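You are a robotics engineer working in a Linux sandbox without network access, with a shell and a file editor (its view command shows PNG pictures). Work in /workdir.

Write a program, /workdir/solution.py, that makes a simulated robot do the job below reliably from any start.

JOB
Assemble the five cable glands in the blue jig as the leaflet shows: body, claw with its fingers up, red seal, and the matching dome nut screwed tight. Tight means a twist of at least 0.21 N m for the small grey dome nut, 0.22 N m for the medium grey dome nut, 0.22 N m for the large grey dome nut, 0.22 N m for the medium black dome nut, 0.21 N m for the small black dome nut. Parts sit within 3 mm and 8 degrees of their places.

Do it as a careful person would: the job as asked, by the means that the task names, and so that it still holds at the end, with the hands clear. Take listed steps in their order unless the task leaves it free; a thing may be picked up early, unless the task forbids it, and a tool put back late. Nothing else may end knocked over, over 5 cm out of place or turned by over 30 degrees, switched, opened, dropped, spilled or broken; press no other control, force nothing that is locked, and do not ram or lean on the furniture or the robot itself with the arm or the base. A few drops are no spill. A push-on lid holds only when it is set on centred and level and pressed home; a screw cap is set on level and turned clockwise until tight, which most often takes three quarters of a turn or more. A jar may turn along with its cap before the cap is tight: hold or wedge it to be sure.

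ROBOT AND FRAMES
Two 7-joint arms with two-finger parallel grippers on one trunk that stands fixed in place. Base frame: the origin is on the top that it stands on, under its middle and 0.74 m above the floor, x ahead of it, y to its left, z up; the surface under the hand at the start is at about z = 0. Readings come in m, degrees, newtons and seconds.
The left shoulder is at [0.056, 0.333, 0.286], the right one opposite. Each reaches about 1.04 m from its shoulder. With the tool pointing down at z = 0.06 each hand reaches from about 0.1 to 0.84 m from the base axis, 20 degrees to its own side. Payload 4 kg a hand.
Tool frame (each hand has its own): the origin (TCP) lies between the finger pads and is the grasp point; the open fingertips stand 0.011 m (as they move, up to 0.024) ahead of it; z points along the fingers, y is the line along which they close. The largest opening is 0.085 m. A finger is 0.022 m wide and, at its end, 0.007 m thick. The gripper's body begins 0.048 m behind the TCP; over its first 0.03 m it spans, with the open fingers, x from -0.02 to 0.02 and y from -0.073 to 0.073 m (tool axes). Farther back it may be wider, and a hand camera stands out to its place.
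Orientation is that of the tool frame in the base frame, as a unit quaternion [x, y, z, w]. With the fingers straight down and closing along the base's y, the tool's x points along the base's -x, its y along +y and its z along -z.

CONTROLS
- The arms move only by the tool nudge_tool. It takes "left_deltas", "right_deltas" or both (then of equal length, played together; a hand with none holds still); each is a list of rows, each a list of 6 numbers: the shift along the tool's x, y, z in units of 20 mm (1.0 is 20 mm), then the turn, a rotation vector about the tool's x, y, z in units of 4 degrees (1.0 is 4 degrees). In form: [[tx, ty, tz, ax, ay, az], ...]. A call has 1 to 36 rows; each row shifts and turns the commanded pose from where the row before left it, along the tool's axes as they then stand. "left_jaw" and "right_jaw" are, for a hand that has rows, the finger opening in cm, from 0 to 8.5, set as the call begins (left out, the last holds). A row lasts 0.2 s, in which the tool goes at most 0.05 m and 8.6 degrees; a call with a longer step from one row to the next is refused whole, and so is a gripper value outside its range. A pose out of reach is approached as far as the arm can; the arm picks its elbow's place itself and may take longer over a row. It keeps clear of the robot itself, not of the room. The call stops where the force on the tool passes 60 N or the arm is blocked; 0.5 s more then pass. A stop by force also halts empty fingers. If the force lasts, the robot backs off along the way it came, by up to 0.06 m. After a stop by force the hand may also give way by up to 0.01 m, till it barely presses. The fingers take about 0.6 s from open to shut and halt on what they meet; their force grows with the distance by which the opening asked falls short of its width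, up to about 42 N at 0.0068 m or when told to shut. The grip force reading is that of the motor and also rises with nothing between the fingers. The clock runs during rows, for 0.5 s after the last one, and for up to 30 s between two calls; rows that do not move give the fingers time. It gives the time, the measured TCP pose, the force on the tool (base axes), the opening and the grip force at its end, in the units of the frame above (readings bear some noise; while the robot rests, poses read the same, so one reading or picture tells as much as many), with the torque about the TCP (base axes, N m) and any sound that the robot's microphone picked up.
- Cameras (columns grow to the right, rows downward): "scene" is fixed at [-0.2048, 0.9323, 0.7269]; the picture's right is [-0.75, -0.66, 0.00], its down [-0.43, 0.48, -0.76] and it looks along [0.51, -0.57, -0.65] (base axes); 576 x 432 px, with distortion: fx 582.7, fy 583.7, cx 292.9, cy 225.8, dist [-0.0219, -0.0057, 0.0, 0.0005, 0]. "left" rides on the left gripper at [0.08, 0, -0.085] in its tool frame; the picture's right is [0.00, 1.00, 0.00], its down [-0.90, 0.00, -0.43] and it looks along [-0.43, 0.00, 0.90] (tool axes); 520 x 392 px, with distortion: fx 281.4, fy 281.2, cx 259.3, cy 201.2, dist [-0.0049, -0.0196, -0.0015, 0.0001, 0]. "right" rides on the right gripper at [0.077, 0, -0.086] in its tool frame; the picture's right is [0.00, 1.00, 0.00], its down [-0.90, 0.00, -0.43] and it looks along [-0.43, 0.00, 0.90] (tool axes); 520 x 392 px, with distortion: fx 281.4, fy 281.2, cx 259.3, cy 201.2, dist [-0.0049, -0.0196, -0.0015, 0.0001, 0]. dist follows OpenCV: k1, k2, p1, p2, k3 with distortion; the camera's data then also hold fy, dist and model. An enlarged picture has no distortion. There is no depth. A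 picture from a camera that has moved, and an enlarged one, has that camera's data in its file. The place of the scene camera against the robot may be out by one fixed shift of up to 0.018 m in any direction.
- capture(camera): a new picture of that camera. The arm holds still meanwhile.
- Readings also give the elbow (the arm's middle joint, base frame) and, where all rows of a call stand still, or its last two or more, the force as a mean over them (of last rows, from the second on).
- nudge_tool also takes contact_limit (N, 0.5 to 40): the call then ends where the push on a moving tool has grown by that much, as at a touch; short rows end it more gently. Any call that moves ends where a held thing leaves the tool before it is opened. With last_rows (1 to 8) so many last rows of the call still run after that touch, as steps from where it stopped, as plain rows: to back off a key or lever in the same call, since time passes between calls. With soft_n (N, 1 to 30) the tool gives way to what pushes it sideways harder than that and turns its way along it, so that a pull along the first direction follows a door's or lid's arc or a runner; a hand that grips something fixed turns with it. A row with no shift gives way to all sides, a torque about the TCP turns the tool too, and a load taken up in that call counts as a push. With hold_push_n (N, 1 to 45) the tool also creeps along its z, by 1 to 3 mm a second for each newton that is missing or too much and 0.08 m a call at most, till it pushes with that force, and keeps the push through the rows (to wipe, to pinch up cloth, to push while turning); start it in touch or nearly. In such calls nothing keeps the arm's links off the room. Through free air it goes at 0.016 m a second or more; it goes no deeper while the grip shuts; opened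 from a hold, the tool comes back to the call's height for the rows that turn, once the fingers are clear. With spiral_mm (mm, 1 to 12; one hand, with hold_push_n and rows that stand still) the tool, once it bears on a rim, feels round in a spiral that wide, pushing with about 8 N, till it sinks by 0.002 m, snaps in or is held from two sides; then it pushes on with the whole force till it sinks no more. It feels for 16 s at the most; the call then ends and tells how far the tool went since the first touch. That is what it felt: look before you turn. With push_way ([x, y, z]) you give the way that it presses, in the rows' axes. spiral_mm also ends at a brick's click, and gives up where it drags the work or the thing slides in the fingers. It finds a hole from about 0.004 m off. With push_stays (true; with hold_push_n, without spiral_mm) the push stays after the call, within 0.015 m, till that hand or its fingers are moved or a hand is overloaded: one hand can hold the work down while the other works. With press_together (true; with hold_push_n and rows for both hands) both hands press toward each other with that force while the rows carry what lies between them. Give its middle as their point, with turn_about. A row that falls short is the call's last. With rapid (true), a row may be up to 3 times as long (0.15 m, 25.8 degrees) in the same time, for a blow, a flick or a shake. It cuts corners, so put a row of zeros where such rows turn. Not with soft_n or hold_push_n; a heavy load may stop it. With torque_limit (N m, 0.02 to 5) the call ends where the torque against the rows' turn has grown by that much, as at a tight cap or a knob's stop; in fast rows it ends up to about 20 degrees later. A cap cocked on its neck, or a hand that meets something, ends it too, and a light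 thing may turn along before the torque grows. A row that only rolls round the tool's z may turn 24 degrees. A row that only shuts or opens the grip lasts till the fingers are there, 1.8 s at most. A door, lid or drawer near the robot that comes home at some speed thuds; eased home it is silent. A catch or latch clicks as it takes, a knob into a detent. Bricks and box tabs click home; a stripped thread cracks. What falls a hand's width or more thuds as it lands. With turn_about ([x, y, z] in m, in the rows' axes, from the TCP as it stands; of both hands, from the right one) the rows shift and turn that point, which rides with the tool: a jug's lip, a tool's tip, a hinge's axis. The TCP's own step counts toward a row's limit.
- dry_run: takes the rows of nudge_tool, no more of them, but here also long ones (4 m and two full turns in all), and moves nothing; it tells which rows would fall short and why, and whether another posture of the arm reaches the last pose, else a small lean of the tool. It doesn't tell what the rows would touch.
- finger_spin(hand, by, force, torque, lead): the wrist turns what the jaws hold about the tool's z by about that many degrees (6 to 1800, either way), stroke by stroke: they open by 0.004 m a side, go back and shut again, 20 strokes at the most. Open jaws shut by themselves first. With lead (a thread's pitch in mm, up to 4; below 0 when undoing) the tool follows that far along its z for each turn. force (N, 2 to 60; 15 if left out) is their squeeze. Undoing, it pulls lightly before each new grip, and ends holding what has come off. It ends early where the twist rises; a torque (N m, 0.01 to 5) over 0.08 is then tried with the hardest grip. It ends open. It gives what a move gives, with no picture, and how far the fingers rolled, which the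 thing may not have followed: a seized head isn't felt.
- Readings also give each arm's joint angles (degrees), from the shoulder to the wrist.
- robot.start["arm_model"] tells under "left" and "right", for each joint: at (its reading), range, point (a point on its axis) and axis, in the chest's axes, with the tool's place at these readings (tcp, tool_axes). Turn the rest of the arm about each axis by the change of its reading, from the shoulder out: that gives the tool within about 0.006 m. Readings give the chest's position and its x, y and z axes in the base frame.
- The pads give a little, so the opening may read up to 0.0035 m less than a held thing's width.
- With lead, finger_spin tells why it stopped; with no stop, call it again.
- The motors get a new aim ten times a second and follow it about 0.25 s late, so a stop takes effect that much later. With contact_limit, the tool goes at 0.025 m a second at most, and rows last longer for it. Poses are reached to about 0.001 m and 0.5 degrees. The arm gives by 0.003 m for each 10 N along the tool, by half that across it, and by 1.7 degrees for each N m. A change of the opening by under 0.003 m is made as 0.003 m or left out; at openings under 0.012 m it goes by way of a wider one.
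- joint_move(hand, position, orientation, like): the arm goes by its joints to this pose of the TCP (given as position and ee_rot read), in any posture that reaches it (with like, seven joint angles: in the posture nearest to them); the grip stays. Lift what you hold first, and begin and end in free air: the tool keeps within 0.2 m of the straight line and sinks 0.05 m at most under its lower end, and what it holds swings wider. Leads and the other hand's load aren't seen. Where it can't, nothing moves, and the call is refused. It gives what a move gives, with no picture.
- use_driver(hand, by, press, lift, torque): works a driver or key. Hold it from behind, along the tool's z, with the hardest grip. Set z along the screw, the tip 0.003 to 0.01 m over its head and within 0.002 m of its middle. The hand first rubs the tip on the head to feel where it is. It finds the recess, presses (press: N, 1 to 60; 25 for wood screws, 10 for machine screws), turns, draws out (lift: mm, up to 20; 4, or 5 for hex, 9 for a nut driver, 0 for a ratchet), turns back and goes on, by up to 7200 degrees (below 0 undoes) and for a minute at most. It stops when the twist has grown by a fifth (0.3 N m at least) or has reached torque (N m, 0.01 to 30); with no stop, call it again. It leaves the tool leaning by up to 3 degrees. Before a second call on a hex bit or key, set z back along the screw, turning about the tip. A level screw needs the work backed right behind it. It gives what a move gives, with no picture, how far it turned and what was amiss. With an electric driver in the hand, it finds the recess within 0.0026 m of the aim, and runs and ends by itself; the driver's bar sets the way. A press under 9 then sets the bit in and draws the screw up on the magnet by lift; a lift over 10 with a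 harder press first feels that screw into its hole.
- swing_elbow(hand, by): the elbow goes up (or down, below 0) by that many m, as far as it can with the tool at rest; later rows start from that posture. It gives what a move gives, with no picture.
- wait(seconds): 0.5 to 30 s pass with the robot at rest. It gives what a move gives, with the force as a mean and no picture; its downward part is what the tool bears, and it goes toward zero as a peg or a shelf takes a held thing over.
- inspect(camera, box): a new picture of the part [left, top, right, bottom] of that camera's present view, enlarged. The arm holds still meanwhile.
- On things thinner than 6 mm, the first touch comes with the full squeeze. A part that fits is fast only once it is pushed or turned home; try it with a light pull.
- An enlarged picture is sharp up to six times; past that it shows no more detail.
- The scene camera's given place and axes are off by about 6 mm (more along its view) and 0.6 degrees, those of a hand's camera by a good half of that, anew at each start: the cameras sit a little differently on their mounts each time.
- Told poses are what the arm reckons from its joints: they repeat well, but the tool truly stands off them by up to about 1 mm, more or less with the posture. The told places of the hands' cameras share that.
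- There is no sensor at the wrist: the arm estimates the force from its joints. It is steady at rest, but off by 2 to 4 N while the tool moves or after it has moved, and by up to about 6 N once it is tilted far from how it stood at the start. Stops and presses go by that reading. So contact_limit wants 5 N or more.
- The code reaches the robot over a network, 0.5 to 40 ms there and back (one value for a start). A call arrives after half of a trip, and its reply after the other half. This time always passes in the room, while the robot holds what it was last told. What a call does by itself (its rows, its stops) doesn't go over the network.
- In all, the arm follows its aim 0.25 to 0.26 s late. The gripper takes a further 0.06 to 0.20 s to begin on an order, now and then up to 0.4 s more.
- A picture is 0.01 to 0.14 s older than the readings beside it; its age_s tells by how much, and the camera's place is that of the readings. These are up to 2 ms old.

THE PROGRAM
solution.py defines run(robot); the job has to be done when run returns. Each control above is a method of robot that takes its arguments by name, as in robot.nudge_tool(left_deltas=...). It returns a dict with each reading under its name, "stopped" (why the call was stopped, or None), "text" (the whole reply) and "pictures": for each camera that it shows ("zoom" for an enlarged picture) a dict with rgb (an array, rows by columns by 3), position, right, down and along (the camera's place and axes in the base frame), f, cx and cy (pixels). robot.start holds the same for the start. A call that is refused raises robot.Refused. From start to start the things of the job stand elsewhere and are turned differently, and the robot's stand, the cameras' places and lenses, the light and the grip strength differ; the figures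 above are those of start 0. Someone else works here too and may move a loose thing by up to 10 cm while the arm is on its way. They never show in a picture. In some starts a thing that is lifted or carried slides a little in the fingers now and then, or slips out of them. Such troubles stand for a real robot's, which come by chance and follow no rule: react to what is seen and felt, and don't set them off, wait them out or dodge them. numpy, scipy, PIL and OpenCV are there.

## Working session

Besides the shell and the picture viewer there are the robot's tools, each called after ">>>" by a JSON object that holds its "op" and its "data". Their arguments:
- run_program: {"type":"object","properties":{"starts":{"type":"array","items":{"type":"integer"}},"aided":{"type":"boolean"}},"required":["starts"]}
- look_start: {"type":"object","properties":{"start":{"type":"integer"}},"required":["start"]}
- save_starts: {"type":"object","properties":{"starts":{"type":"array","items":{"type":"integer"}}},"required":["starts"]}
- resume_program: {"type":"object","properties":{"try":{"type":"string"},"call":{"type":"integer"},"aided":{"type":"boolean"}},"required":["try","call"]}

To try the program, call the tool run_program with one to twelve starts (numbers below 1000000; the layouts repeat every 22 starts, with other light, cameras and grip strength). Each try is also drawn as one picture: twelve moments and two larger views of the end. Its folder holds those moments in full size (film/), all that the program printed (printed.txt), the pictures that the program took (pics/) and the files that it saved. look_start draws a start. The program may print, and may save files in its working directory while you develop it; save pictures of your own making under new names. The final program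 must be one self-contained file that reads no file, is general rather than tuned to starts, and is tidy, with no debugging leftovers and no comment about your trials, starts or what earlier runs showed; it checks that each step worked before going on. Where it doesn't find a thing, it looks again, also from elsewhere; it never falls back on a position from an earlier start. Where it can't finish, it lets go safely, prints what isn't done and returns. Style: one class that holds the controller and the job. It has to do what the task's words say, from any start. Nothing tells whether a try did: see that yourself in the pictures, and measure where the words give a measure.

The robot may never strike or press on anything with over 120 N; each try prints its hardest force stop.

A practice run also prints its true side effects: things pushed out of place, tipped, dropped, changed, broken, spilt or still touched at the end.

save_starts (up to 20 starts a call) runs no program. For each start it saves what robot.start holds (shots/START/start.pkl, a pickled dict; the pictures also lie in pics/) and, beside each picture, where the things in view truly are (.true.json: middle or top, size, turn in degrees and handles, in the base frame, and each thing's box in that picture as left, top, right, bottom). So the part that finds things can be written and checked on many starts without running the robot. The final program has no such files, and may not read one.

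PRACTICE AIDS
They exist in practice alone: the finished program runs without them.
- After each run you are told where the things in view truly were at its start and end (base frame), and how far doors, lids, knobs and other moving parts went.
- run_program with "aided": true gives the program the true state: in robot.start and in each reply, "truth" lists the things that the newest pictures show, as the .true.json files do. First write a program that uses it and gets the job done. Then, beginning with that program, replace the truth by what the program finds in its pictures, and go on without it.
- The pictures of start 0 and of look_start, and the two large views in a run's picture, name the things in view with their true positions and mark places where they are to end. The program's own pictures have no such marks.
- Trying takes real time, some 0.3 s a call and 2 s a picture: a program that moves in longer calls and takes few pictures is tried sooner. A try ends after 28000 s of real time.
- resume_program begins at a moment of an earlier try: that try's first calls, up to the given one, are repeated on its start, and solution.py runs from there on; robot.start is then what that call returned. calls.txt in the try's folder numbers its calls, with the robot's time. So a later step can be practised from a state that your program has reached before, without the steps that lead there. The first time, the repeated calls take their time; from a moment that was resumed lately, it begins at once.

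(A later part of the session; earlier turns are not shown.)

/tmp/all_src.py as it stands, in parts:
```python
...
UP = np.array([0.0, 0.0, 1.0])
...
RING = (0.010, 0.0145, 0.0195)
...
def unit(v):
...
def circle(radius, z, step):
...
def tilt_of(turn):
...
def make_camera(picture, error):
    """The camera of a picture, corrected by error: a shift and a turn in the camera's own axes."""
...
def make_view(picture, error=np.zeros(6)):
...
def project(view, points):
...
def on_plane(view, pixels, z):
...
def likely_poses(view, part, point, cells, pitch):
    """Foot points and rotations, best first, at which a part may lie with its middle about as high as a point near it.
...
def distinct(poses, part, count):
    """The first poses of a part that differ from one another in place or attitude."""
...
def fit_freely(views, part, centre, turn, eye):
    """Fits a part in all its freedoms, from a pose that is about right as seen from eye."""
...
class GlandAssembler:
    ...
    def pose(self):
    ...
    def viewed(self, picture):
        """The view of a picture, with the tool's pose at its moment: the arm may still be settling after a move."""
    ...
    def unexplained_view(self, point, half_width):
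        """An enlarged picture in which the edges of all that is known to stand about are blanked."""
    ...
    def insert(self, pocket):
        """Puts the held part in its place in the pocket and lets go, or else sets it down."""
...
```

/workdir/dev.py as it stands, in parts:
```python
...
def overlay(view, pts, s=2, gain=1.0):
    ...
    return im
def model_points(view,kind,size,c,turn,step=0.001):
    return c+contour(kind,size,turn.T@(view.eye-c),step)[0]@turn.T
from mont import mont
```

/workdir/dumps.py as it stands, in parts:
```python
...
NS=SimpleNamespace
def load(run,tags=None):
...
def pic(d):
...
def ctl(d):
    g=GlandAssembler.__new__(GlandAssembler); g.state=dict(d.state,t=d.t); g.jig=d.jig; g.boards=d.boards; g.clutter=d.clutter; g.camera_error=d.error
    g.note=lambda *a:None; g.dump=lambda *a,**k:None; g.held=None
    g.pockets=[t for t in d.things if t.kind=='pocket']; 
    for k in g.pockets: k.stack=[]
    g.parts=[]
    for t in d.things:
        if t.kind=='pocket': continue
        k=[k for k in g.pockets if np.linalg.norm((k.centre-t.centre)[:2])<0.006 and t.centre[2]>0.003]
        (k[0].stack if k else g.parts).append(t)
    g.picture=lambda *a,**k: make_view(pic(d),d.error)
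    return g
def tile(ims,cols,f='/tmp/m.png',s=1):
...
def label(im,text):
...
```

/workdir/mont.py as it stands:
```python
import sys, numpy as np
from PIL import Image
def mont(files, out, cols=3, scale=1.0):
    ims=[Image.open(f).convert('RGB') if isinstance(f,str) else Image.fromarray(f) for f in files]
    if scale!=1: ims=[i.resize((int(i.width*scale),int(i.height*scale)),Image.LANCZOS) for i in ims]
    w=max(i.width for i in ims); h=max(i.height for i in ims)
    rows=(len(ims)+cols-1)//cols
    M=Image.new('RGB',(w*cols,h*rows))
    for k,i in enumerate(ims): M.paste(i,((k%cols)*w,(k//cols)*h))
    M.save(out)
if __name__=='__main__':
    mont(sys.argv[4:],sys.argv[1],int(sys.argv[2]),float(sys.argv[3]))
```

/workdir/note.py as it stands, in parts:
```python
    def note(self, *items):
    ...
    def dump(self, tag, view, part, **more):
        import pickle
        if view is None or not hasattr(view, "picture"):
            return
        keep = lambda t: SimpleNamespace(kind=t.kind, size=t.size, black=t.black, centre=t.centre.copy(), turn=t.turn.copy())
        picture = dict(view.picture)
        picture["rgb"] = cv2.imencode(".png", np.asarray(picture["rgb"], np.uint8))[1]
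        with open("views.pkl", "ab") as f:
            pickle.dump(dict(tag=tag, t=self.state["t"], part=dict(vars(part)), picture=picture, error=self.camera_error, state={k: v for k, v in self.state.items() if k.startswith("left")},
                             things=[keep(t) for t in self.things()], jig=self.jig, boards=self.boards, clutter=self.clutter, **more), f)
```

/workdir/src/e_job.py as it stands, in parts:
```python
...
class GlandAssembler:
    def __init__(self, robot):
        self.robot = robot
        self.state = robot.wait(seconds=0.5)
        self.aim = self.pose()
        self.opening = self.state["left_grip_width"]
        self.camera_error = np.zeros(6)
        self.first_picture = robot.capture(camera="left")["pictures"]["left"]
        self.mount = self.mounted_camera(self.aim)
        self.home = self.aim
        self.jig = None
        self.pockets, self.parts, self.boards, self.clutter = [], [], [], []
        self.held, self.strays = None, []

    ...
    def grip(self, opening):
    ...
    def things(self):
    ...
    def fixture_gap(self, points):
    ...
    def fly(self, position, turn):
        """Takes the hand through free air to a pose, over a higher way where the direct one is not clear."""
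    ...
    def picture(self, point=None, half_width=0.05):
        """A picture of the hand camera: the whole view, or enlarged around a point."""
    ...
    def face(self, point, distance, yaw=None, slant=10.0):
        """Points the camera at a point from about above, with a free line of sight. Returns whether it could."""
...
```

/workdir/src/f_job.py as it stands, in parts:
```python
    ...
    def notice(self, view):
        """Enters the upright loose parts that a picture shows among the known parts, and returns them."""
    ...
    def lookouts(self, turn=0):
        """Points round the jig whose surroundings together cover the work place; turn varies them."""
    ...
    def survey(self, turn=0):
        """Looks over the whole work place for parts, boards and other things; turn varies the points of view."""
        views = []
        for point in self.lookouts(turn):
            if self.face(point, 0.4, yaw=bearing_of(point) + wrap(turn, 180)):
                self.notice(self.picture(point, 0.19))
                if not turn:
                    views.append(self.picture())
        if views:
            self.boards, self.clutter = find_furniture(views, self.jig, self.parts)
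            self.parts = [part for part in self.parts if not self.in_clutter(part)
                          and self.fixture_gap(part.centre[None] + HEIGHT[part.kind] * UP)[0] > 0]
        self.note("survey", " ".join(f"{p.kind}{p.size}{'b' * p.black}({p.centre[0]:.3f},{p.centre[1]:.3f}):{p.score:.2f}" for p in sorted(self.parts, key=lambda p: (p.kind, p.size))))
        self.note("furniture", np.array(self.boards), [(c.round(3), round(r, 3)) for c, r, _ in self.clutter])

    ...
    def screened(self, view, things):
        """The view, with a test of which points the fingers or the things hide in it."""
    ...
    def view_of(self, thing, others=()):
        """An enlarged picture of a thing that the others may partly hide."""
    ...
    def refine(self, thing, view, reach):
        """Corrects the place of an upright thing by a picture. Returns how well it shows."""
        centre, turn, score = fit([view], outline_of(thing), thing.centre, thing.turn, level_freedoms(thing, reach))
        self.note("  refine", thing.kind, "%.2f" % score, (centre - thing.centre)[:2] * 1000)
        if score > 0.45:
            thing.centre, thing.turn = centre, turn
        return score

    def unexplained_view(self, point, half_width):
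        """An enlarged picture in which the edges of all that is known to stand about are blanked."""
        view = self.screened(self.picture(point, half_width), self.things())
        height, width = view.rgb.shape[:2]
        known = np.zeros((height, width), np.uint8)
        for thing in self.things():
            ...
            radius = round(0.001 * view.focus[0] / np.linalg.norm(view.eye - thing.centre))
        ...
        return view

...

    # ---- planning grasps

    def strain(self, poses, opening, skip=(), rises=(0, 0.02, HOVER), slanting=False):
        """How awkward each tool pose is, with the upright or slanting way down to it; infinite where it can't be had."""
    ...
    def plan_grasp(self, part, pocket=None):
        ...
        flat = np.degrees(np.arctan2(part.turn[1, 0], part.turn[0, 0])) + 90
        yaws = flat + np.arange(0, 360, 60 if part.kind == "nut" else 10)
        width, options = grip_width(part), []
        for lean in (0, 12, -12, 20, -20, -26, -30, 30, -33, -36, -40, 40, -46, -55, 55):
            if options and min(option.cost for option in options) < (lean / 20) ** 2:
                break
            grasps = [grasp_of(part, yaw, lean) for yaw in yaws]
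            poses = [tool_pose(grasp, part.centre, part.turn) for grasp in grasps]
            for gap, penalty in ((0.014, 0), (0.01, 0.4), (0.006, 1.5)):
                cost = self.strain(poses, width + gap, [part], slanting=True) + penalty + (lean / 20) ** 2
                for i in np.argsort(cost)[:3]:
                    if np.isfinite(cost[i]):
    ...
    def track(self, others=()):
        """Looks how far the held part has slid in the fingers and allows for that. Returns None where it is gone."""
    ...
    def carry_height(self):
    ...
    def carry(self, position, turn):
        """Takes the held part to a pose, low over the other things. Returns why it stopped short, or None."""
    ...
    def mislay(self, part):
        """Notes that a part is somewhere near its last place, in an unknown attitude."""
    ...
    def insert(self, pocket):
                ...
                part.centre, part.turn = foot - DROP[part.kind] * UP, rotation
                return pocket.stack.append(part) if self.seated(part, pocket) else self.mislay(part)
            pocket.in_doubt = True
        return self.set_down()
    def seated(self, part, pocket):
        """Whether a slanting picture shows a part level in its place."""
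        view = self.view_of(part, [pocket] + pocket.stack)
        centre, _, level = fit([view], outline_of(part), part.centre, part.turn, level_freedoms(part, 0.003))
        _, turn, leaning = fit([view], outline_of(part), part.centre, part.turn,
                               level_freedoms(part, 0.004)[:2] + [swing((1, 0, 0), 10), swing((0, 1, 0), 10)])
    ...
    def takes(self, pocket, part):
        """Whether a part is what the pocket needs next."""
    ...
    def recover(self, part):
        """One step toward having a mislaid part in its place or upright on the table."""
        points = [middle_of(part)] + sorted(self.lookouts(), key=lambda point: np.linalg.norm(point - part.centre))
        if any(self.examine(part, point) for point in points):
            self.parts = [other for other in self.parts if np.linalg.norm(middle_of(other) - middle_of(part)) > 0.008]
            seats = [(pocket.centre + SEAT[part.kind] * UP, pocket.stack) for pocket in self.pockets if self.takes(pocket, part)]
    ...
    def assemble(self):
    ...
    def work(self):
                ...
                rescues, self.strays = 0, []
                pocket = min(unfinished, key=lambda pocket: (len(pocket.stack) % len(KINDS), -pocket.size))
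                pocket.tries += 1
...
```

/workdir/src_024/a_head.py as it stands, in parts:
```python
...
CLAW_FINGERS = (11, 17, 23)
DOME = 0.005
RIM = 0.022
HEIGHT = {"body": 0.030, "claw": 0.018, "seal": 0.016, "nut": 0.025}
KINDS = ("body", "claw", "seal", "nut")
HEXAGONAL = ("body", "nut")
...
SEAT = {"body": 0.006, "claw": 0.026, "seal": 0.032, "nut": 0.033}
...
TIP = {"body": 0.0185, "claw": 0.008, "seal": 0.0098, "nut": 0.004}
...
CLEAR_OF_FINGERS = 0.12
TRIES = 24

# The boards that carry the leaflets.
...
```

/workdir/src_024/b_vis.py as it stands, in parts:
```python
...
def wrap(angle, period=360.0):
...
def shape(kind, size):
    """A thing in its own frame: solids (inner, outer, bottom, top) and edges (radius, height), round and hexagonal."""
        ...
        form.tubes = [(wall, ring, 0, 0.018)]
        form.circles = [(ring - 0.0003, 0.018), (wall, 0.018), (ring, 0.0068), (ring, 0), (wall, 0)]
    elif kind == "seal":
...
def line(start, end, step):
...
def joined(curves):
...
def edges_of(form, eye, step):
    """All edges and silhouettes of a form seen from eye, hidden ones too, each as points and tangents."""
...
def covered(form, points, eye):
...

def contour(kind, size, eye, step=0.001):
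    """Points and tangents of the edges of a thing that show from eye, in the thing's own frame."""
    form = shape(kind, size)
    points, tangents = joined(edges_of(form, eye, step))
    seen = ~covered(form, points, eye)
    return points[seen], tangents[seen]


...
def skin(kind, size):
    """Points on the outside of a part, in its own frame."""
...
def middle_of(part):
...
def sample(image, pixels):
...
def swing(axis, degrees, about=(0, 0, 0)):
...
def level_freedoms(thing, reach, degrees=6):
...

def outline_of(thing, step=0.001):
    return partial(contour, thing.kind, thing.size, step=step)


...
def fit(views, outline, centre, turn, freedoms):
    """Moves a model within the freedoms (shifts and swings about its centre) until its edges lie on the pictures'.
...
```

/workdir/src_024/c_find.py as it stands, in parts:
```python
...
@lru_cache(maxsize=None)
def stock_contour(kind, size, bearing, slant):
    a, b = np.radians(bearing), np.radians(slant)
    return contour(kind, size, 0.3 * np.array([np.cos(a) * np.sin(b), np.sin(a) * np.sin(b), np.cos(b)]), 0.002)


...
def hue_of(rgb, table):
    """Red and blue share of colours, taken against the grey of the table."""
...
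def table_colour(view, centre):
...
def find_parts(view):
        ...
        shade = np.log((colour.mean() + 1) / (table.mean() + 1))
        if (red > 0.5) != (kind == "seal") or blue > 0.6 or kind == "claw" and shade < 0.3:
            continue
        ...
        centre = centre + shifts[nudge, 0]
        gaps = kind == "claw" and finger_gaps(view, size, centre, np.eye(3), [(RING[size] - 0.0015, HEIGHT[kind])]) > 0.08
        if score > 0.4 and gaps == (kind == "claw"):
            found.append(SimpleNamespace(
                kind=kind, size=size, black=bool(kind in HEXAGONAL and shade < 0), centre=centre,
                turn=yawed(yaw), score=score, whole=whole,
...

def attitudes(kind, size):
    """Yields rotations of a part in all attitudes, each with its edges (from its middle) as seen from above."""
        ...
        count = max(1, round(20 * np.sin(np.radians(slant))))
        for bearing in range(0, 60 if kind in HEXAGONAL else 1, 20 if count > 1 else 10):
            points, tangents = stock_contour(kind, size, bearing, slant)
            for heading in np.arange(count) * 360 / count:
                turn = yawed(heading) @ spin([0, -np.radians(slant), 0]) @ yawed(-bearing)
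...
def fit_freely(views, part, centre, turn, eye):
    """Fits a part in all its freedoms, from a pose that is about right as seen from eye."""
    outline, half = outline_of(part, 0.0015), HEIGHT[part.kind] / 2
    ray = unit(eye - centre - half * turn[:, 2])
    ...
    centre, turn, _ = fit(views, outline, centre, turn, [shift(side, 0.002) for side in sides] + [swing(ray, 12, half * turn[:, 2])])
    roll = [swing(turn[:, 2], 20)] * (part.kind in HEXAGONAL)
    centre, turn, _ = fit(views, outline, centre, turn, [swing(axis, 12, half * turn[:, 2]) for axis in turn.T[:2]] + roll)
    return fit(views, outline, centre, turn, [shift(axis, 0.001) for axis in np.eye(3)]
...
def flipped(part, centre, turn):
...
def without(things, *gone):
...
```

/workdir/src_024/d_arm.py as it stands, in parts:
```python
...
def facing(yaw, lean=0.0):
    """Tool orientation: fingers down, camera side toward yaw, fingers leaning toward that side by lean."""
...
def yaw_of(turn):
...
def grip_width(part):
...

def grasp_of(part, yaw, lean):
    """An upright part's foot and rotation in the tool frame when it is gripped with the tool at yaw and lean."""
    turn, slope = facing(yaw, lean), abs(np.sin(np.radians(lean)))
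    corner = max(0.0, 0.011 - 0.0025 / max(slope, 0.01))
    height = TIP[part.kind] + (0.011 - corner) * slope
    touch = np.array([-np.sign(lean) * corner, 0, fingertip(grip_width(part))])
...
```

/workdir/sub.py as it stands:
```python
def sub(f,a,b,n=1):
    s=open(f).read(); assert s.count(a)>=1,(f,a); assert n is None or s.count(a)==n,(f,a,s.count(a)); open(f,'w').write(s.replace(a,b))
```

```bash
cd /workdir; sed -n 186,232p runs/024_start38/log.txt | cut -c1-230; python3 pl.py 024_start38 452-500 5 0.6
```

```text
450   MISLAID claw 1 [0.36, 0.268, 0.056] stopped in row 4 (left hand): the held thing left the tool; the commanded pose is now the measured one
450 STEP claw 1 False False
452 examine claw 1 [0.36, 0.268, 0.065] [([0.344, 0.156, 0.005], 19, 0.86), ([0.347, 0.161, 0.022], 161, 0.85), ([0.348, 0.164, 0.022], 152, 0.78)]
456   close [([0.347, 0.16, 0.017], 170, 0.79), ([0.345, 0.161, 0.0], 9, 0.79), ([0.348, 0.162, 0.018], 154, 0.76)]
463   close [([0.347, 0.16, 0.0], 1, 0.79), ([0.347, 0.16, 0.018], 176, 0.75), ([0.348, 0.162, 0.018], 155, 0.64)]
463   pinned [0.347, 0.16, 0.018] tilt 180 0.81 low 0.1
463   rescue ('1.61', np.float64(0.0289), 0.043, 150, [-0.002, 0.0, 0.013])
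474   lower left 0.5 [0.193, 0.132] [1.3, -1.0, 1.4] None
475   grip -0.5 17.3 0.68 [-1.49, -0.42]
476   set down [0.452, 0.008, 0.023] tilt -90 lean 60 1.1
476   carry 0.2 1 19 gap 0.010
483   track 0.46 3.6 [-2.35, 0.0, 2.71] [-0.0, 0.412, -0.0] w -0.8
483   set down [0.451, 0.007, 0.027] tilt -90 lean 60 1.3
483   carry 0 1 6 gap 0.035
485   track 0.66 2.5 [1.93, -0.0, -1.21] [0.0, 0.57, -0.0] w -0.8
485   set down [0.452, 0.007, 0.025] tilt -90 lean 59 0.8
485   carry 0 1 1 gap 0.035
486   track 0.48 3.6 [-2.03, 0.0, 2.14] [-0.0, -1.79, 0.0] w -0.8
486   set down [0.451, 0.006, 0.027] tilt -90 lean 61 0.7
486   carry 0 1 1 gap 0.035
487   track 0.55 4.1 [2.15, 0.0, -2.61] [0.0, 1.89, 0.0] w -0.8
487   set down [0.452, 0.008, 0.024] tilt -90 lean 59 0.8
487   carry 0 1 1 gap 0.035
488   track 0.52 0.2
492   lower left 1.2 [-0.34, -1.15] [1.3, 0.1, 2.7] None
492   track 0.46 3.4 [-1.91, -0.0, 2.49] [-0.0, -0.57, -0.0] w -0.8
494   MISLAID claw 1 [0.457, 0.018, 0.012] None
497 examine claw 1 [0.462, 0.025, 0.012] [([0.521, -0.058, 0.017], 112, 0.51), ([0.473, -0.113, 0.015], 96, 0.51), ([0.517, -0.046, 0.048], 112, 0.5)]
502   close [([0.472, -0.084, 0.005], 96, 0.49), ([0.531, -0.063, 0.012], 81, 0.34), ([0.521, -0.06, 0.012], 111, 0.3)]
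512   close [([0.472, -0.084, 0.008], 96, 0.36), ([0.53, -0.063, 0.013], 81, 0.23), ([0.473, -0.118, -0.001], 79, 0.21)]
512   pinned [0.472, -0.084, 0.008] tilt 96 0.36 low -8.2
515   close [([0.472, -0.119, 0.006], 85, 0.37), ([0.477, -0.12, 0.03], 95, 0.36), ([0.491, -0.152, 0.017], 85, 0.34)]
528   close [([0.477, -0.122, 0.033], 95, 0.26), ([0.472, -0.116, 0.005], 85, 0.25), ([0.491, -0.152, 0.016], 85, 0.22)]
528   pinned [0.459, -0.122, 0.031] tilt 85 0.26 low 16.8
533   close [([0.345, -0.062, 0.017], 95, 0.51), ([0.328, -0.039, -0.006], 122, 0.29), ([0.317, -0.023, 0.015], 82, 0.26)]
540   close [([0.356, -0.062, 0.022], 63, 0.41), ([0.345, -0.062, 0.016], 95, 0.35), ([0.328, -0.039, -0.006], 121, 0.25)]
540   pinned [0.355, -0.064, 0.02] tilt 63 0.44 low 7.0
543 examine claw 1 [0.482, 0.035, 0.0] [([0.371, -0.074, 0.04], 60, 0.62), ([0.355, -0.074, 0.049], 120, 0.61), ([0.367, -0.05, 0.04], 57, 0.56)]
547   close [([0.367, -0.076, 0.035], 61, 0.34), ([0.364, -0.067, 0.065], 122, 0.33), ([0.354, -0.067, 0.059], 77, 0.29)]
553   close [([0.355, -0.066, 0.042], 80, 0.29), ([0.364, -0.067, 0.065], 122, 0.23), ([0.35, -0.082, 0.062], 101, 0.17)]
553   pinned [0.338, -0.067, 0.045] tilt 99 0.29 low 28.0
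559   close [([0.551, -0.065, 0.002], 78, 0.37), ([0.472, -0.086, 0.007], 82, 0.31), ([0.472, -0.091, 0.008], 95, 0.31)]
566   close [([0.55, -0.066, -0.002], 77, 0.21), ([0.472, -0.092, 0.002], 95, 0.19), ([0.507, -0.073, -0.006], 48, 0.16)]
566   pinned [0.55, -0.083, 0.002] tilt 103 0.21 low -16.1
572   close [([0.449, 0.098, 0.063], 161, 0.27), ([0.44, 0.113, 0.035], 39, 0.25), ([0.437, 0.106, 0.027], 30, 0.25)]
578   close [([0.488, 0.132, 0.055], 77, 0.24), ([0.448, 0.098, 0.062], 162, 0.19), ([0.432, 0.118, 0.006], 38, 0.17)]
578   pinned [0.488, 0.132, 0.055] tilt 77 0.26 low 41.3
[(452.5, '326_zoom'), (456.6, '328_zoom'), (462.7, '330_zoom'), (474.9, '336_zoom'), (482.8, '339_zoom'), (484.8, '341_zoom'), (485.9, '343_zoom'), (487.2, '345_zoom'), (488.2, '347_zoom'), (491.9, '349_zoom'), (496.9, '354_zoom')]
```

View /tmp/m.png

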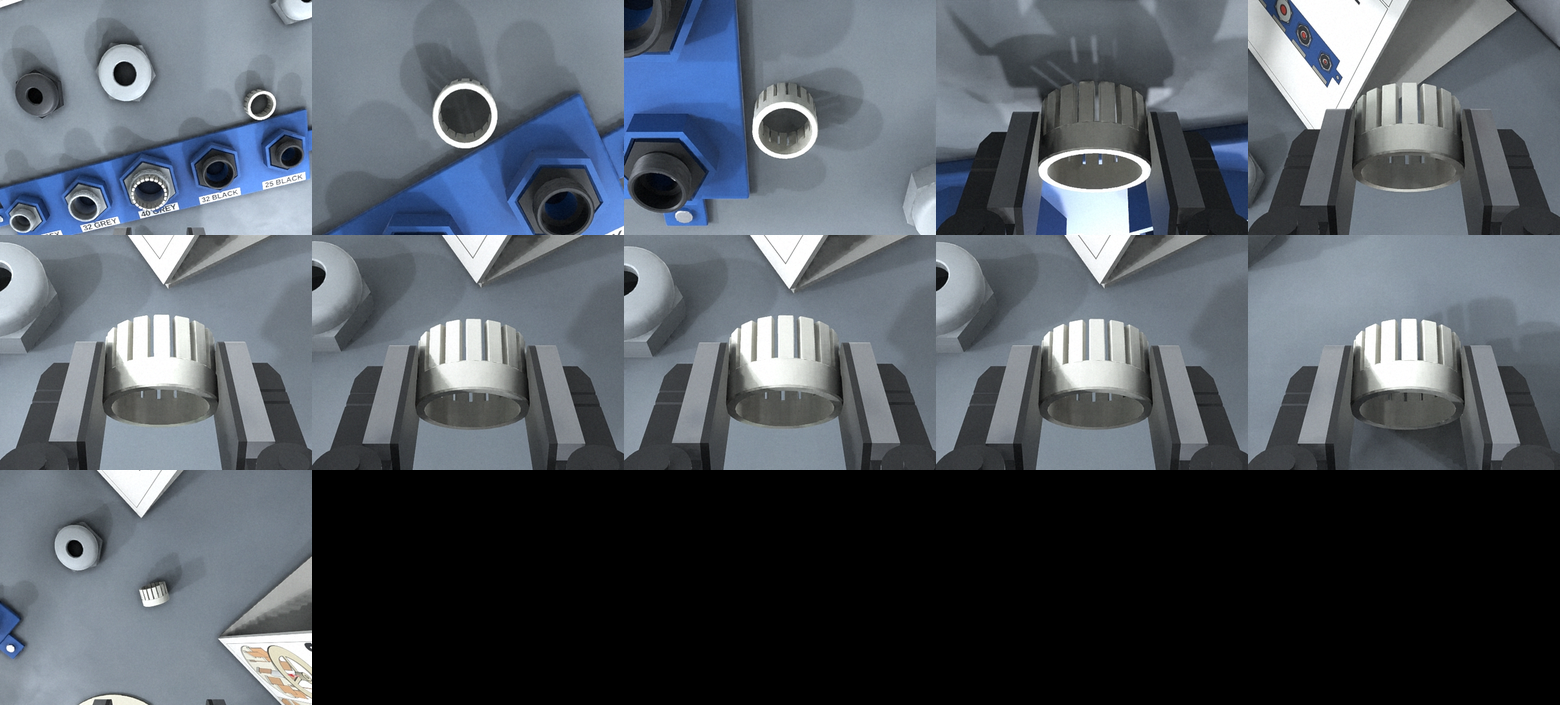

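```bash
cd /workdir; python3 - <<'EOF'
import re
s=open('/workdir/dumps.py').read()
s=s.replace("    g.picture=lambda *a,**k: make_view(pic(d),d.error)\n","    P,R=g.pose(); c=make_camera(d.picture,d.error); g.mount=getattr(d,'mount',None) or NS(eye=R.T@(c.eye-P),axes=c.axes@R)\n    g.picture=lambda *a,**k: g.viewed(pic(d))\n")
open('/workdir/dumps.py','w').write(s)
EOF
cat > e29.py <<'EOF'
from dumps import *
import dev
d=[d for d in load('024_start38',('examine',)) if abs(d.t-497)<2][0]
g=ctl(d); part=NS(**d.part); pt=np.array([0.462,0.025,0.014]); v=g.unexplained_view(pt,0.17)
def show():
    P=likely_poses(v,part,pt,256,0.00125)
    for i,(c,r) in enumerate(P):
        if np.linalg.norm(c[:2]-pt[:2])<0.03: print('rank',i,c.round(3),round(tilt_of(r)),'fit',[np.round(x,3) if i!=1 else round(tilt_of(x)) for i,x in enumerate(fit_freely([v],part,c,r,v.eye))]); return
    print('none')
show()
old=dev.attitudes
def att(kind,size):
    for turn,p,t in old(kind,size):
        eye=turn.T@UP*0.3
        pts=np.vstack([circle(RING[size],z,0.003)[0] for z in (0.009,0.0125,0.016)]); pts=pts[(unit(pts*[1,1,0])@unit(eye))>0.35]
        yield turn,np.vstack([p,(pts-0.009*UP)@turn.T]),np.vstack([t,np.tile(turn[:,2],(len(pts),1))])
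dev.attitudes=att; show()
v.unexplained*=(np.linalg.norm(on_plane(v,np.dstack(np.mgrid[:392,:520][::-1]).reshape(-1,2),0.014)-pt,axis=1)<0.04).reshape(392,520)
show(); dev.attitudes=old; show()
EOF
python3 e29.py
```

```text
rank 4 [0.456 0.026 0.023] 168 fit [array([0.458, 0.027, 0.021]), 165, np.float64(0.458)]
rank 0 [0.456 0.026 0.023] 168 fit [array([0.458, 0.027, 0.021]), 165, np.float64(0.458)]
rank 0 [0.456 0.026 0.023] 168 fit [array([0.458, 0.027, 0.021]), 165, np.float64(0.458)]
rank 0 [0.456 0.026 0.023] 168 fit [array([0.458, 0.027, 0.021]), 165, np.float64(0.458)]
```

```bash
cd /workdir; cat > e30.py <<'EOF'
from dumps import *
import dev
d=[d for d in load('024_start38',('examine',)) if abs(d.t-497)<2][0]
g=ctl(d); part=NS(**d.part); pt=np.array([0.462,0.025,0.014]); v=g.unexplained_view(pt,0.17)
print(part.centre,tilt_of(part.turn))
v.unexplained*=(np.linalg.norm(on_plane(v,np.dstack(np.mgrid[:392,:520][::-1]).reshape(-1,2),0.014)-pt,axis=1)<0.04).reshape(392,520)
P=likely_poses(v,part,pt,256,0.00125)
F=[fit_freely([v],part,c,r,v.eye) for c,r in distinct(P,part,12)]
for f in F: print(f[0].round(3),round(tilt_of(f[1])),round(f[2],2))
F.sort(key=lambda f:-f[2])
u=project(v,pt[None])[0].astype(int)
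ims=[]
for f in [None]+F[:3]+[f for f in F if 70<tilt_of(f[1])<110][:2]:
    im=overlay(v,[] if f is None else [model_points(v,'claw',1,f[0],f[1],0.0015)],5)
    ims.append(label(im[u[1]*5-230:u[1]*5+230,u[0]*5-230:u[0]*5+230],'' if f is None else '%.2f %.0f'%(f[2],tilt_of(f[1]))))
tile(ims,3)
EOF
python3 e30.py
```

```text
[0.45728211 0.01751788 0.01228893] 90.4342069399962
[0.458 0.027 0.021] 165 0.46
[0.458 0.029 0.005] 18 0.44
[0.453 0.025 0.004] 14 0.42
[0.457 0.024 0.022] 162 0.41
[0.461 0.024 0.005] 24 0.45
[0.453 0.026 0.021] 156 0.37
[0.451 0.031 0.007] 53 0.44
[0.461 0.033 0.009] 61 0.5
[0.455 0.022 0.007] 40 0.45
[0.471 0.033 0.012] 77 0.32
[0.458 0.028 0.02 ] 140 0.37
[0.478 0.032 0.015] 96 0.23
```

View /tmp/m.png

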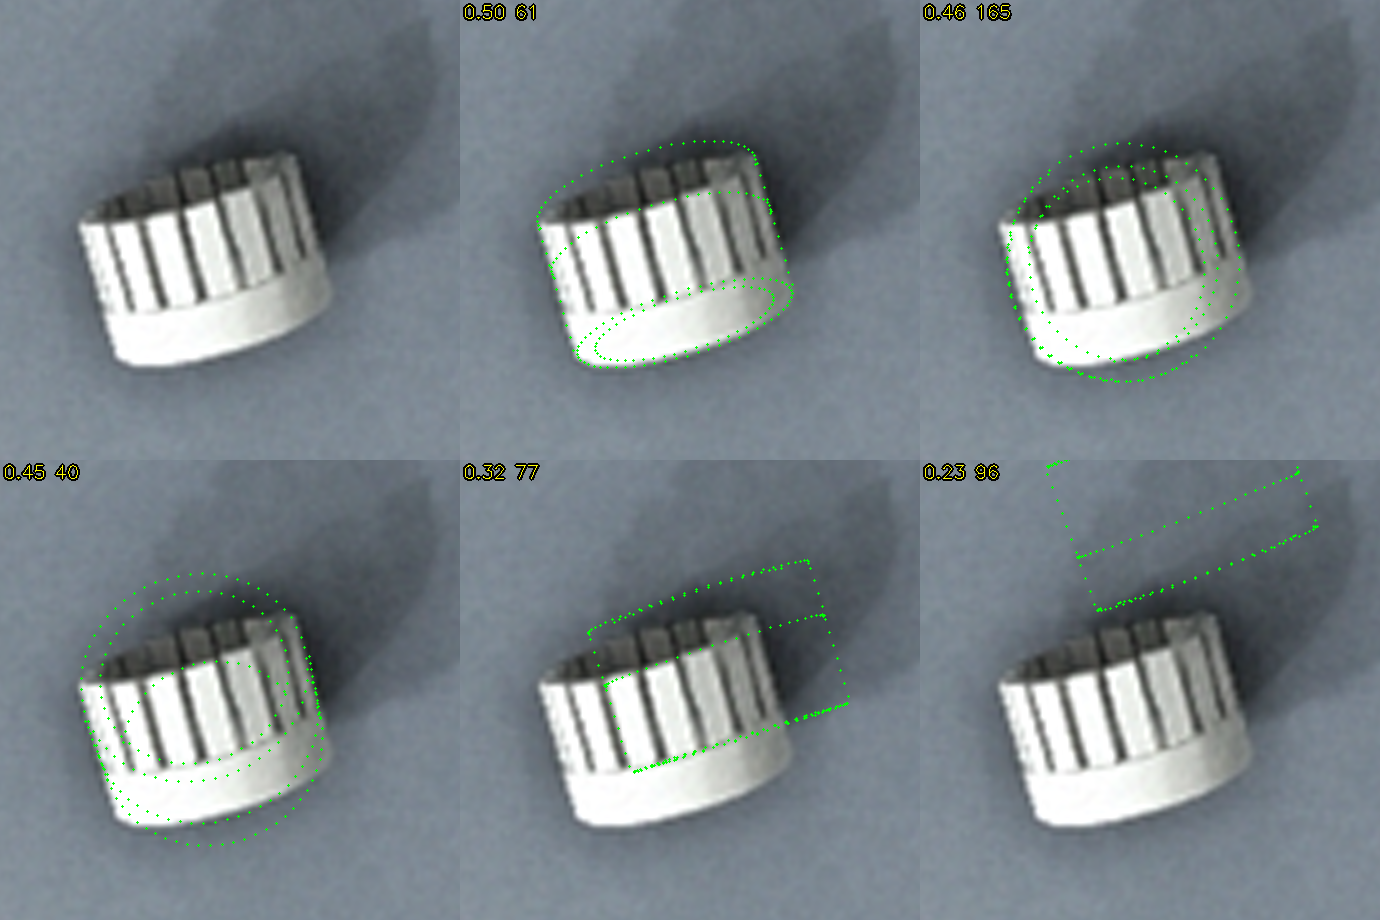

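```bash
cd /workdir; cat > /tmp/p3.py <<'EOF'
import sys; sys.path.insert(0,'/workdir')
from sub import sub
B='/workdir/src/b_vis.py'; C='/workdir/src/c_find.py'
sub(B,'''def contour(kind, size, eye, step=0.001):
    """Points and tangents of the edges of a thing that show from eye, in the thing's own frame."""
    form = shape(kind, size)
    points, tangents = joined(edges_of(form, eye, step))
    seen = ~covered(form, points, eye)
    return points[seen], tangents[seen]
''','''def period_of(kind, size):
    """The turn about its axis, in degrees, after which a part looks the same; 0 for a round one."""
    return 60 if kind in HEXAGONAL else 360 / CLAW_FINGERS[size] if kind == "claw" else 0


def slitted(points, tangents, size, step):
    """A claw's edges with the gaps between its fingers cut in."""
    period, half = np.radians(period_of("claw", size)), SLIT / 2 / RING[size]
    solid = (abs(wrap(np.arctan2(points[:, 1], points[:, 0]), period)) > 1.5 * half) | (points[:, 2] < HEIGHT["claw"] - 0.0002)
    sides = [RING[size] * np.array([np.cos(a), np.sin(a), 0]) for gap in np.arange(CLAW_FINGERS[size]) * period for a in (gap - half, gap + half)]
    return joined([(points[solid], tangents[solid])] + [line(side + COLLAR * UP, side + HEIGHT["claw"] * UP, 2 * step) for side in sides])


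def contour(kind, size, eye, step=0.001, slits=False):
    """Points and tangents of the edges of a thing that show from eye, evenly spread in the picture, in its own frame."""
    form = shape(kind, size)
    points, tangents = joined(edges_of(form, eye, step))
    if slits and kind == "claw":
        points, tangents = slitted(points, tangents, size, step)
    length = np.linalg.norm(np.cross(tangents, unit(eye - points)), axis=1) * ~covered(form, points, eye)
    kept = np.diff(np.floor(np.cumsum(length) + 0.5), prepend=0) > 0
    return points[kept], tangents[kept]
''')
sub(B,'(ring, 0.0068)','(ring, COLLAR)')
sub(B,'''def outline_of(thing, step=0.001):
    return partial(contour, thing.kind, thing.size, step=step)
''','''def outline_of(thing, step=0.001, slits=False):
    return partial(contour, thing.kind, thing.size, step=step, slits=slits)
''')
sub('/workdir/src/a_head.py','DOME = 0.005\n','COLLAR, SLIT = 0.0068, 0.0012\nDOME = 0.005\n')
sub(C,'''def stock_contour(kind, size, bearing, slant):
    a, b = np.radians(bearing), np.radians(slant)
    return contour(kind, size, 0.3 * np.array([np.cos(a) * np.sin(b), np.sin(a) * np.sin(b), np.cos(b)]), 0.002)
''','''def stock_contour(kind, size, bearing, slant, slits=False):
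    a, b = np.radians(bearing), np.radians(slant)
    return contour(kind, size, 0.3 * np.array([np.cos(a) * np.sin(b), np.sin(a) * np.sin(b), np.cos(b)]), 0.002, slits)
''')
sub(C,'''        for bearing in range(0, 60 if kind in HEXAGONAL else 1, 20 if count > 1 else 10):
            points, tangents = stock_contour(kind, size, bearing, slant)
''','''        for bearing in np.unique(np.linspace(0, period_of(kind, size), 3 if count > 1 else 6, endpoint=False)):
            points, tangents = stock_contour(kind, size, bearing, slant, slits=True)
''')
sub(C,'outline, half = outline_of(part, 0.0015), HEIGHT','outline, half = outline_of(part, 0.0015, slits=True), HEIGHT')
sub(C,'''    roll = [swing(turn[:, 2], 20)] * (part.kind in HEXAGONAL)
''','''    roll = [swing(turn[:, 2], min(20, period_of(part.kind, part.size) / 2))] * (part.kind != "seal")
''')
sub(C,'blue > 0.6 or kind == "claw" and shade < 0.3:','blue > 0.6 or kind == "claw" and shade < 0:')
sub(C,'[(RING[size] - 0.0015, HEIGHT[kind])]) > 0.08','[(RING[size] - 0.0015, HEIGHT[kind])]) > 0.1')
sub(C,'kind in HEXAGONAL and shade < 0)','kind in HEXAGONAL and shade < -0.1)')
EOF
python3 /tmp/p3.py; sed -i 's/model_points(view,kind,size,c,turn,step=0.001):/model_points(view,kind,size,c,turn,step=0.001,slits=False):/; s/turn.T@(view.eye-c),step)\[0\]/turn.T@(view.eye-c),step,slits)[0]/' dev.py; sed -i 's/f\[1\],0.0015)/f[1],0.001,True)/' e30.py; python3 e30.py
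```

```text
[0.45728211 0.01751788 0.01228893] 90.4342069399962
[0.452 0.016 0.015] 100 0.7
[0.461 0.033 0.01 ] 61 0.61
[0.453 0.025 0.004] 14 0.43
[0.458 0.027 0.021] 162 0.45
[0.451 0.032 0.008] 53 0.4
[0.464 0.038 0.012] 81 0.63
[0.455 0.022 0.007] 39 0.42
[0.458 0.029 0.005] 18 0.43
[0.455 0.026 0.021] 157 0.41
[0.454 0.019 0.013] 83 0.7
[0.46  0.024 0.004] 23 0.43
[0.464 0.024 0.008] 57 0.35
```

View /tmp/m.png

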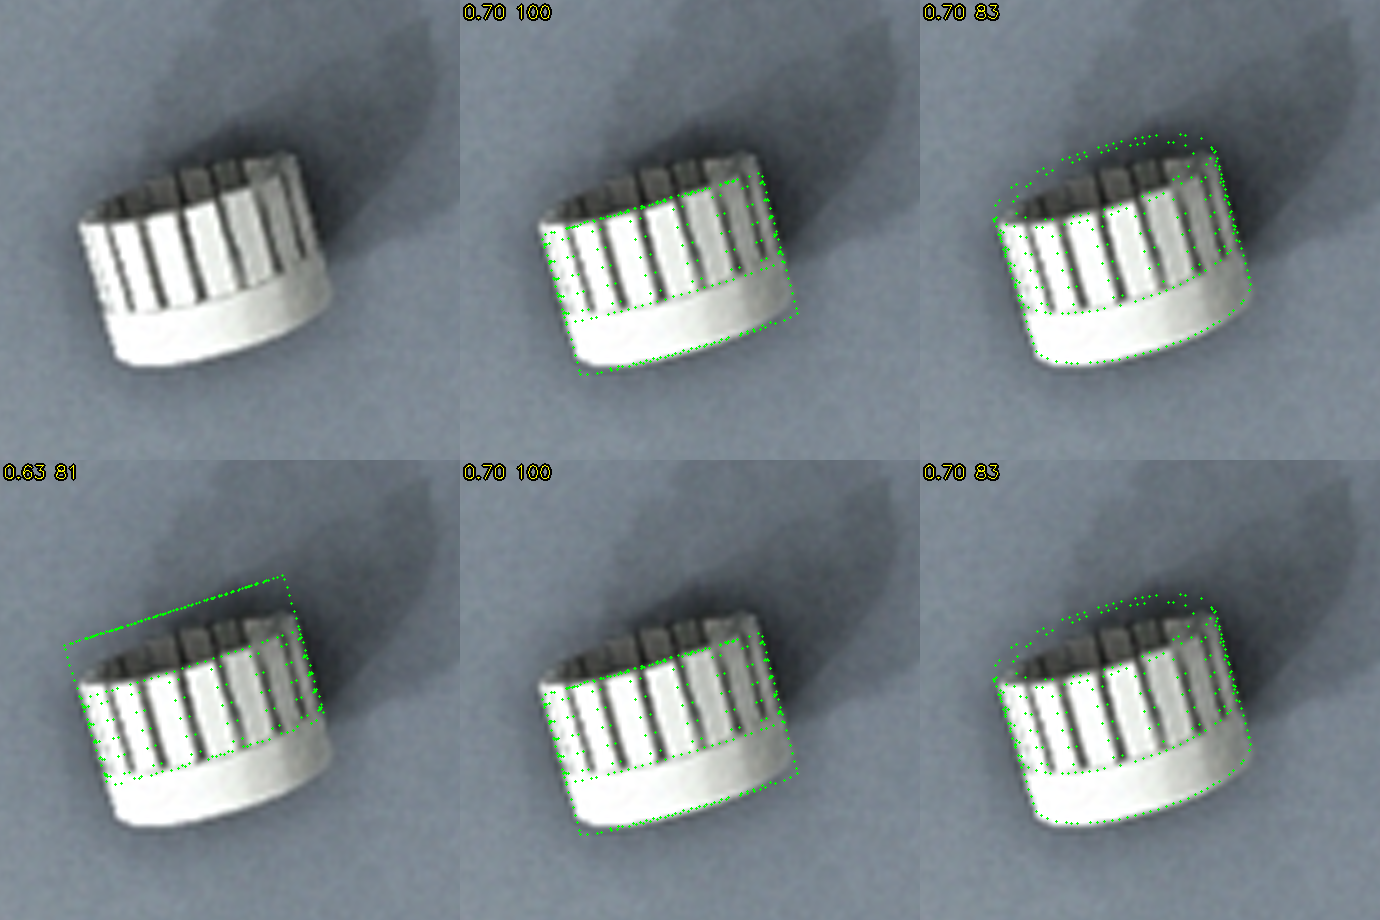

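```bash
cd /workdir; cat > /tmp/p4.py <<'EOF'
import sys,re; sys.path.insert(0,'/workdir')
from sub import sub
B='/workdir/src/b_vis.py'; C='/workdir/src/c_find.py'; D='/workdir/src/d_arm.py'; E='/workdir/src/e_job.py'; F='/workdir/src/f_job.py'; A='/workdir/src/a_head.py'
s=open(F).read()
a=s.index('    def unexplained_view'); b=s.index('    # ---- planning grasps')
s=s[:a]+'''    def unexplained_view(self, part, point, half_width, before=None):
        """An enlarged picture whose edges are dimmed or blanked where they can't be those of a mislaid part."""
        view = self.screened(self.picture(point, half_width), self.things())
        height, width = view.rgb.shape[:2]
        known = np.zeros((height, width), np.uint8)
        for thing in self.things():
            points = thing.centre + contour(thing.kind, thing.size, thing.turn.T @ (view.eye - thing.centre))[0] @ thing.turn.T
            radius = round(0.001 * view.focus[0] / np.linalg.norm(view.eye - thing.centre))
            for pixel in np.rint(project(view, points)).clip(-99, 999).astype(int).tolist():
                cv2.circle(known, pixel, radius, 1, -1)
        table = on_plane(view, np.dstack(np.mgrid[:height, :width][::-1]).reshape(-1, 2), 0.015).reshape(height, width, 3)
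        sights = table[::4, ::4, None] + unit(view.eye - table[::4, ::4, None]) * np.linspace(0, 0.25, 8)[:, None]
        blocked = cv2.resize((self.fixture_gap(sights).min(2) < 0).astype(np.uint8), (width, height))
        red, blue = hue_of(cv2.GaussianBlur(view.rgb, (0, 0), 1), table_colour(view, point))
        foreign = red < 0.35 if part.kind == "seal" else (red > 0.5) | (blue > 0.55)
        possible = 1 - (blocked | cv2.erode(foreign.astype(np.uint8), np.ones((7, 7))))
        if before:
            possible &= changes(view.rgb, sample(before.rgb, project(before, table)))
        view.unexplained = possible * (1 - known.astype(np.float32))
        view.edges = view.edges * (possible * (1 - known.astype(np.float32) / 2))[..., None]
        return view

    def ranked(self, part, views, seeds):
        """The poses fitted from the seeds, best first, without those at which a known part of its kind stands."""
        poses = [fit_freely(views, part, *seed) for seed in seeds]
        twins = [middle_of(thing) for thing in self.things() if thing.kind == part.kind]
        return sorted((pose for pose in poses if all(np.linalg.norm(pose[0] + HEIGHT[part.kind] / 2 * pose[1][:, 2] - twin) > 0.012
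                                                     for twin in twins)), key=lambda pose: -pose[2])

    def examine(self, part, look):
        """Repeats a look of the first survey and seeks a part among what has changed. Returns whether it is there."""
        if self.fly(*look.pose):
            return False
        wide = self.unexplained_view(part, look.point, LOOKOUT, look.view)
        seeds = [(*pose, wide.eye) for height in (0.014, 0.045)
                 for pose in distinct(likely_poses(wide, part, look.point + height * UP, 320, 0.00125), part, 8)]
        poses = self.ranked(part, [wide], seeds)
        self.note("examine", part.kind, part.size, look.point, [(p[0].round(3).tolist(), round(tilt_of(p[1])), round(p[2], 2)) for p in poses[:3]])
        self.dump("examine", wide, part, point=look.point)
        for _ in range(3):
            if not poses or poses[0][2] < 0.42:
                break
            here = [pose for pose in poses if np.linalg.norm((pose[0] - poses[0][0])[:2]) < 0.04]
            poses = without(poses, *here)
            if self.pin_down(part, here, [wide]):
                return True
        return False

    def pin_down(self, part, poses, views=()):
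        """Settles a part's pose by two close pictures, from poses that are guessed or seen. Returns whether it shows."""
        for slant, turn in ((8, 0), (30, 120)):
            point = poses[0][0] + HEIGHT[part.kind] / 2 * poses[0][1][:, 2]
            eye = views[-1].eye if views else point + UP
            point = eye + (point - eye) * (eye[2] - np.clip(point[2], 0.008, 0.06)) / (eye - point)[2]
            if not self.face(point, 0.2, yaw=yaw_of(self.aim[1]) + turn if turn else None, slant=slant):
                return False
            view = self.unexplained_view(part, point, 0.07)
            views = [*views, view]
            seeds = [(*pose[:2], eye) for pose in distinct(poses, part, 3)]
            seeds += [(*pose, view.eye) for pose in distinct(likely_poses(view, part, point, 160, 0.0008), part, 6)]
            seeds += [(pocket.centre + SEAT[part.kind] * UP, pocket.turn, view.eye) for pocket in self.pockets
                      if self.takes(pocket, part) and np.linalg.norm((pocket.centre - point)[:2]) < 0.04]
            poses = self.ranked(part, views, seeds)
            self.note("  close", [(p[0].round(3).tolist(), round(tilt_of(p[1])), round(p[2], 2)) for p in distinct(poses, part, 3)])
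            self.dump("close", view, part, point=point, n=len(views), best=poses[:1])
            if not poses or poses[0][2] < 0.42:
                return False
        centre, turn, score = max(poses[0], fit_freely(views, part, *flipped(part, *poses[0][:2]), view.eye), key=lambda pose: pose[2])
        lowest = (centre + skin(part.kind, part.size) @ turn.T)[:, 2].min()
        self.note("  pinned", centre, "tilt %.0f" % tilt_of(turn), "%.2f" % score, "low %.1f" % (1000 * lowest))
        if score < 0.5 or lowest < -0.004:
            return False
        part.centre, part.turn, part.score, part.evidence = centre, turn, score, 0.0
        return True

'''+s[b:]
open(F,'w').write(s)
sub(F,'''                self.notice(self.picture(point, 0.19))
                if not turn:
                    views.append(self.picture())
''','''                view = self.picture(point, LOOKOUT)
                self.notice(view)
                if not turn:
                    self.looks.append(SimpleNamespace(point=point, pose=self.aim, view=view))
                    self.dump("survey", view, self.jig, point=point)
                    views.append(self.picture())
''')
sub(A,'TRIES = 24\n','LOOKOUT = 0.19\nTRIES = 24\n')
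sub(E,'self.held, self.strays = None, []','self.held, self.strays, self.looks = None, [], []')
sub(F,'''        points = [middle_of(part)] + sorted(self.lookouts(), key=lambda point: np.linalg.norm(point - part.centre))
        if any(self.examine(part, point) for point in points):
''','''        looks = sorted(self.looks, key=lambda look: np.linalg.norm(look.point - part.centre))
        if self.pin_down(part, [(part.centre, part.turn)]) or any(self.examine(part, look) for look in looks):
''')
sub(C,'''def attitudes(kind, size):''','''def changes(rgb, before):
    """Where a picture differs from an earlier one of the same view, widened by a few pixels."""
    now, then = (np.sqrt(cv2.GaussianBlur(image, (0, 0), 1) + 6) for image in (rgb, before))
    beyond = np.maximum(now - cv2.dilate(then, np.ones((5, 5))), cv2.erode(then, np.ones((5, 5))) - now)
    return cv2.dilate((beyond.max(2) > 0.6).astype(np.uint8), np.ones((11, 11)))


def attitudes(kind, size):''')
# nut round grasp
sub(D,'''def grasp_of(part, yaw, lean):
    """An upright part's foot and rotation in the tool frame when it is gripped with the tool at yaw and lean."""
''','''def grasp_of(part, yaw, lean, higher=0.0):
    """An upright part's foot and rotation in the tool frame when it is gripped with the tool at yaw and lean."""
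''')
sub(D,'height = TIP[part.kind] + (0.011','height = TIP[part.kind] + higher + (0.011')
sub(F,'''        yaws = flat + np.arange(0, 360, 60 if part.kind == "nut" else 10)
        width, options = grip_width(part), []
''','''        angles = np.arange(0, 360, 10)
        on_corners = (angles % 60 > 0) & (part.kind == "nut")
        width, options = grip_width(part), []
''')
sub(F,'''            grasps = [grasp_of(part, yaw, lean) for yaw in yaws]
''','''            grasps = [grasp_of(part, flat + angle, lean, 0.0105 * high) for angle, high in zip(angles, on_corners)]
''')
sub(F,'''slanting=True) + penalty + (lean / 20) ** 2
''','''slanting=True) + penalty + (lean / 20) ** 2 + 4 * on_corners
''')
# seated
sub(F,'''                return pocket.stack.append(part) if self.seated(part, pocket) else self.mislay(part)
''','''                pocket.in_doubt = not self.seated(part, pocket)
                return pocket.stack.append(part)
''')
sub(F,'''        view = self.view_of(part, [pocket] + pocket.stack)
        centre, _, level''','''        view = self.view_of(part, [pocket] + pocket.stack)
        self.dump("seated", view, part)
        centre, _, level''')
sub(F,'''        centre, turn, score = fit([view], outline_of(thing), thing.centre, thing.turn, level_freedoms(thing, reach))
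''','''        self.dump("refine", view, thing, held=self.held and dict(vars(self.held)))
        centre, turn, score = fit([view], outline_of(thing), thing.centre, thing.turn, level_freedoms(thing, reach))
''')
sub(F,'key=lambda pocket: (len(pocket.stack) % len(KINDS), -pocket.size))','key=lambda pocket: (not pocket.in_doubt, len(pocket.stack) % len(KINDS), -pocket.size))')
sub('/workdir/note.py','boards=self.boards,','mount=self.mount, truth=getattr(self, "truth", None), boards=self.boards,')
EOF
python3 /tmp/p4.py
cat > x2.py <<'EOF'


class Spy:
    def __init__(self, robot):
        self.robot, self.truth = robot, None

    def __getattr__(self, name):
        return getattr(self.robot, name)

    def inspect(self, **k):
        r = self.robot.inspect(**k)
        self.truth = r.get("truth")
        return r


class Dropper(GlandAssembler):
    truth = property(lambda self: self.robot.truth)

    def tighten(self, pocket):
        return True

    def insert(self, pocket):
        part, key = self.held, (id(pocket), self.held.kind)
        if key in self.dropped or self.rng.random() > 0.6:
            self.dropped.add(key)
            return super().insert(pocket)
        self.dropped.add(key)
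        for _ in range(60):
            spot = part.centre + (pocket.centre - part.centre) * self.rng.uniform(0.2, 1.05)
            turn = facing(yaw_of(self.aim[1]) + self.rng.uniform(-30, 30), self.rng.choice([-1, 1]) * self.rng.uniform(15, 50))
            position = spot * [1, 1, 0] + (self.carry_height() + 0.012) * UP - turn @ part.grasp[0]
            if np.isfinite(self.strain([(position, turn)], part.width + 0.02)[0]):
                self.carry(position, turn)
                self.track()
                self.grip(part.width + 0.012)
                self.note("DROP", part.kind, part.size, part.black, spot[:2])
                return self.mislay(part)
        return super().insert(pocket)

    def recover(self, part):
        super().recover(part)
        if not any(part is stray for stray in self.strays) and not any(part is thing for thing in self.things()):
            self.note("GAVE UP", part.kind, part.size)
            for pocket in self.pockets:
                if self.takes(pocket, part):
                    pocket.tries = TRIES
                    break


def run(robot):
    job = Dropper(Spy(robot))
    job.dropped, job.rng = set(), np.random.default_rng(int(1e4 * sum(robot.start["left_position"])))
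    job.assemble()
EOF
./build.sh; time python3 mock.py 2 16 2>&1 | tail; tail -12 mock.py; grep -h "refine" runs/024_*/log.txt | awk '{k=$3; s=$4; n[k]++; if(s<0.55) print k,s}' | sort | uniq -c | head -30;  grep -h "seated" runs/024_*/log.txt | awk '{k=$3; s=$5; if(s<0.55) print k,s}' | sort | uniq -c
```

```text
2 placed 20 tight 5 t 999 calls 515 pics 194 staged 2 cpu 13 []
16 placed 20 tight 5 t 1100 calls 553 pics 204 staged 4 cpu 13 []
    S['traced']=lambda *a:None
    S['find_plate']=lambda v:NS(centre=r.J,turn=np.eye(3))
    S['find_parts']=lambda v:[NS(kind=p.kind,size=p.size,black=p.black,centre=p.centre.copy(),turn=p.turn.copy(),score=0.8,evidence=3,whole=True,distance=np.linalg.norm(v.eye-p.centre)) for p in r.parts if p.centre[2]<0.001 and in_picture(v,project(v,p.centre[None]),25)[0]]
    S['find_furniture']=lambda *a:([(np.array([0.208,-0.208,-1]),np.array([0.41,0.235,0.27])),(np.array([0.176,-0.6,-1]),np.array([0.38,-0.358,0.27]))],[(r.J[:2]+[-0.018,-0.378],0.077,0.03)])
    if os.path.exists('log.txt'): os.remove('log.txt')
    t=time.time(); S['run'](r); L=open('log.txt').read()
    print(start,'placed',sum(p.centre[2]>0.001 for p in r.parts),'tight',sum(getattr(p,'turned',0)>1465 for p in r.parts),'t',round(r.t),'calls',r.calls,'pics',r.pics,'staged',L.count('set down'),'cpu',round(time.time()-t),[l for l in L.split('\n') if 'MISLAID' in l or 'joints' in l],flush=True)
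if __name__=='__main__':
    os.makedirs('/tmp/mock%s'%sys.argv[1],exist_ok=True); os.chdir('/tmp/mock%s'%sys.argv[1])
    for a in sys.argv[1:]:
        try: play(int(a))
        except Exception: print(a,traceback.format_exc()[-900:])
      1 body 0.52
      1 claw 0.44
      1 claw 0.48
      1 claw 0.51
      2 claw 0.54
real	0m27.160s
user	0m27.067s
sys	0m0.194s
```

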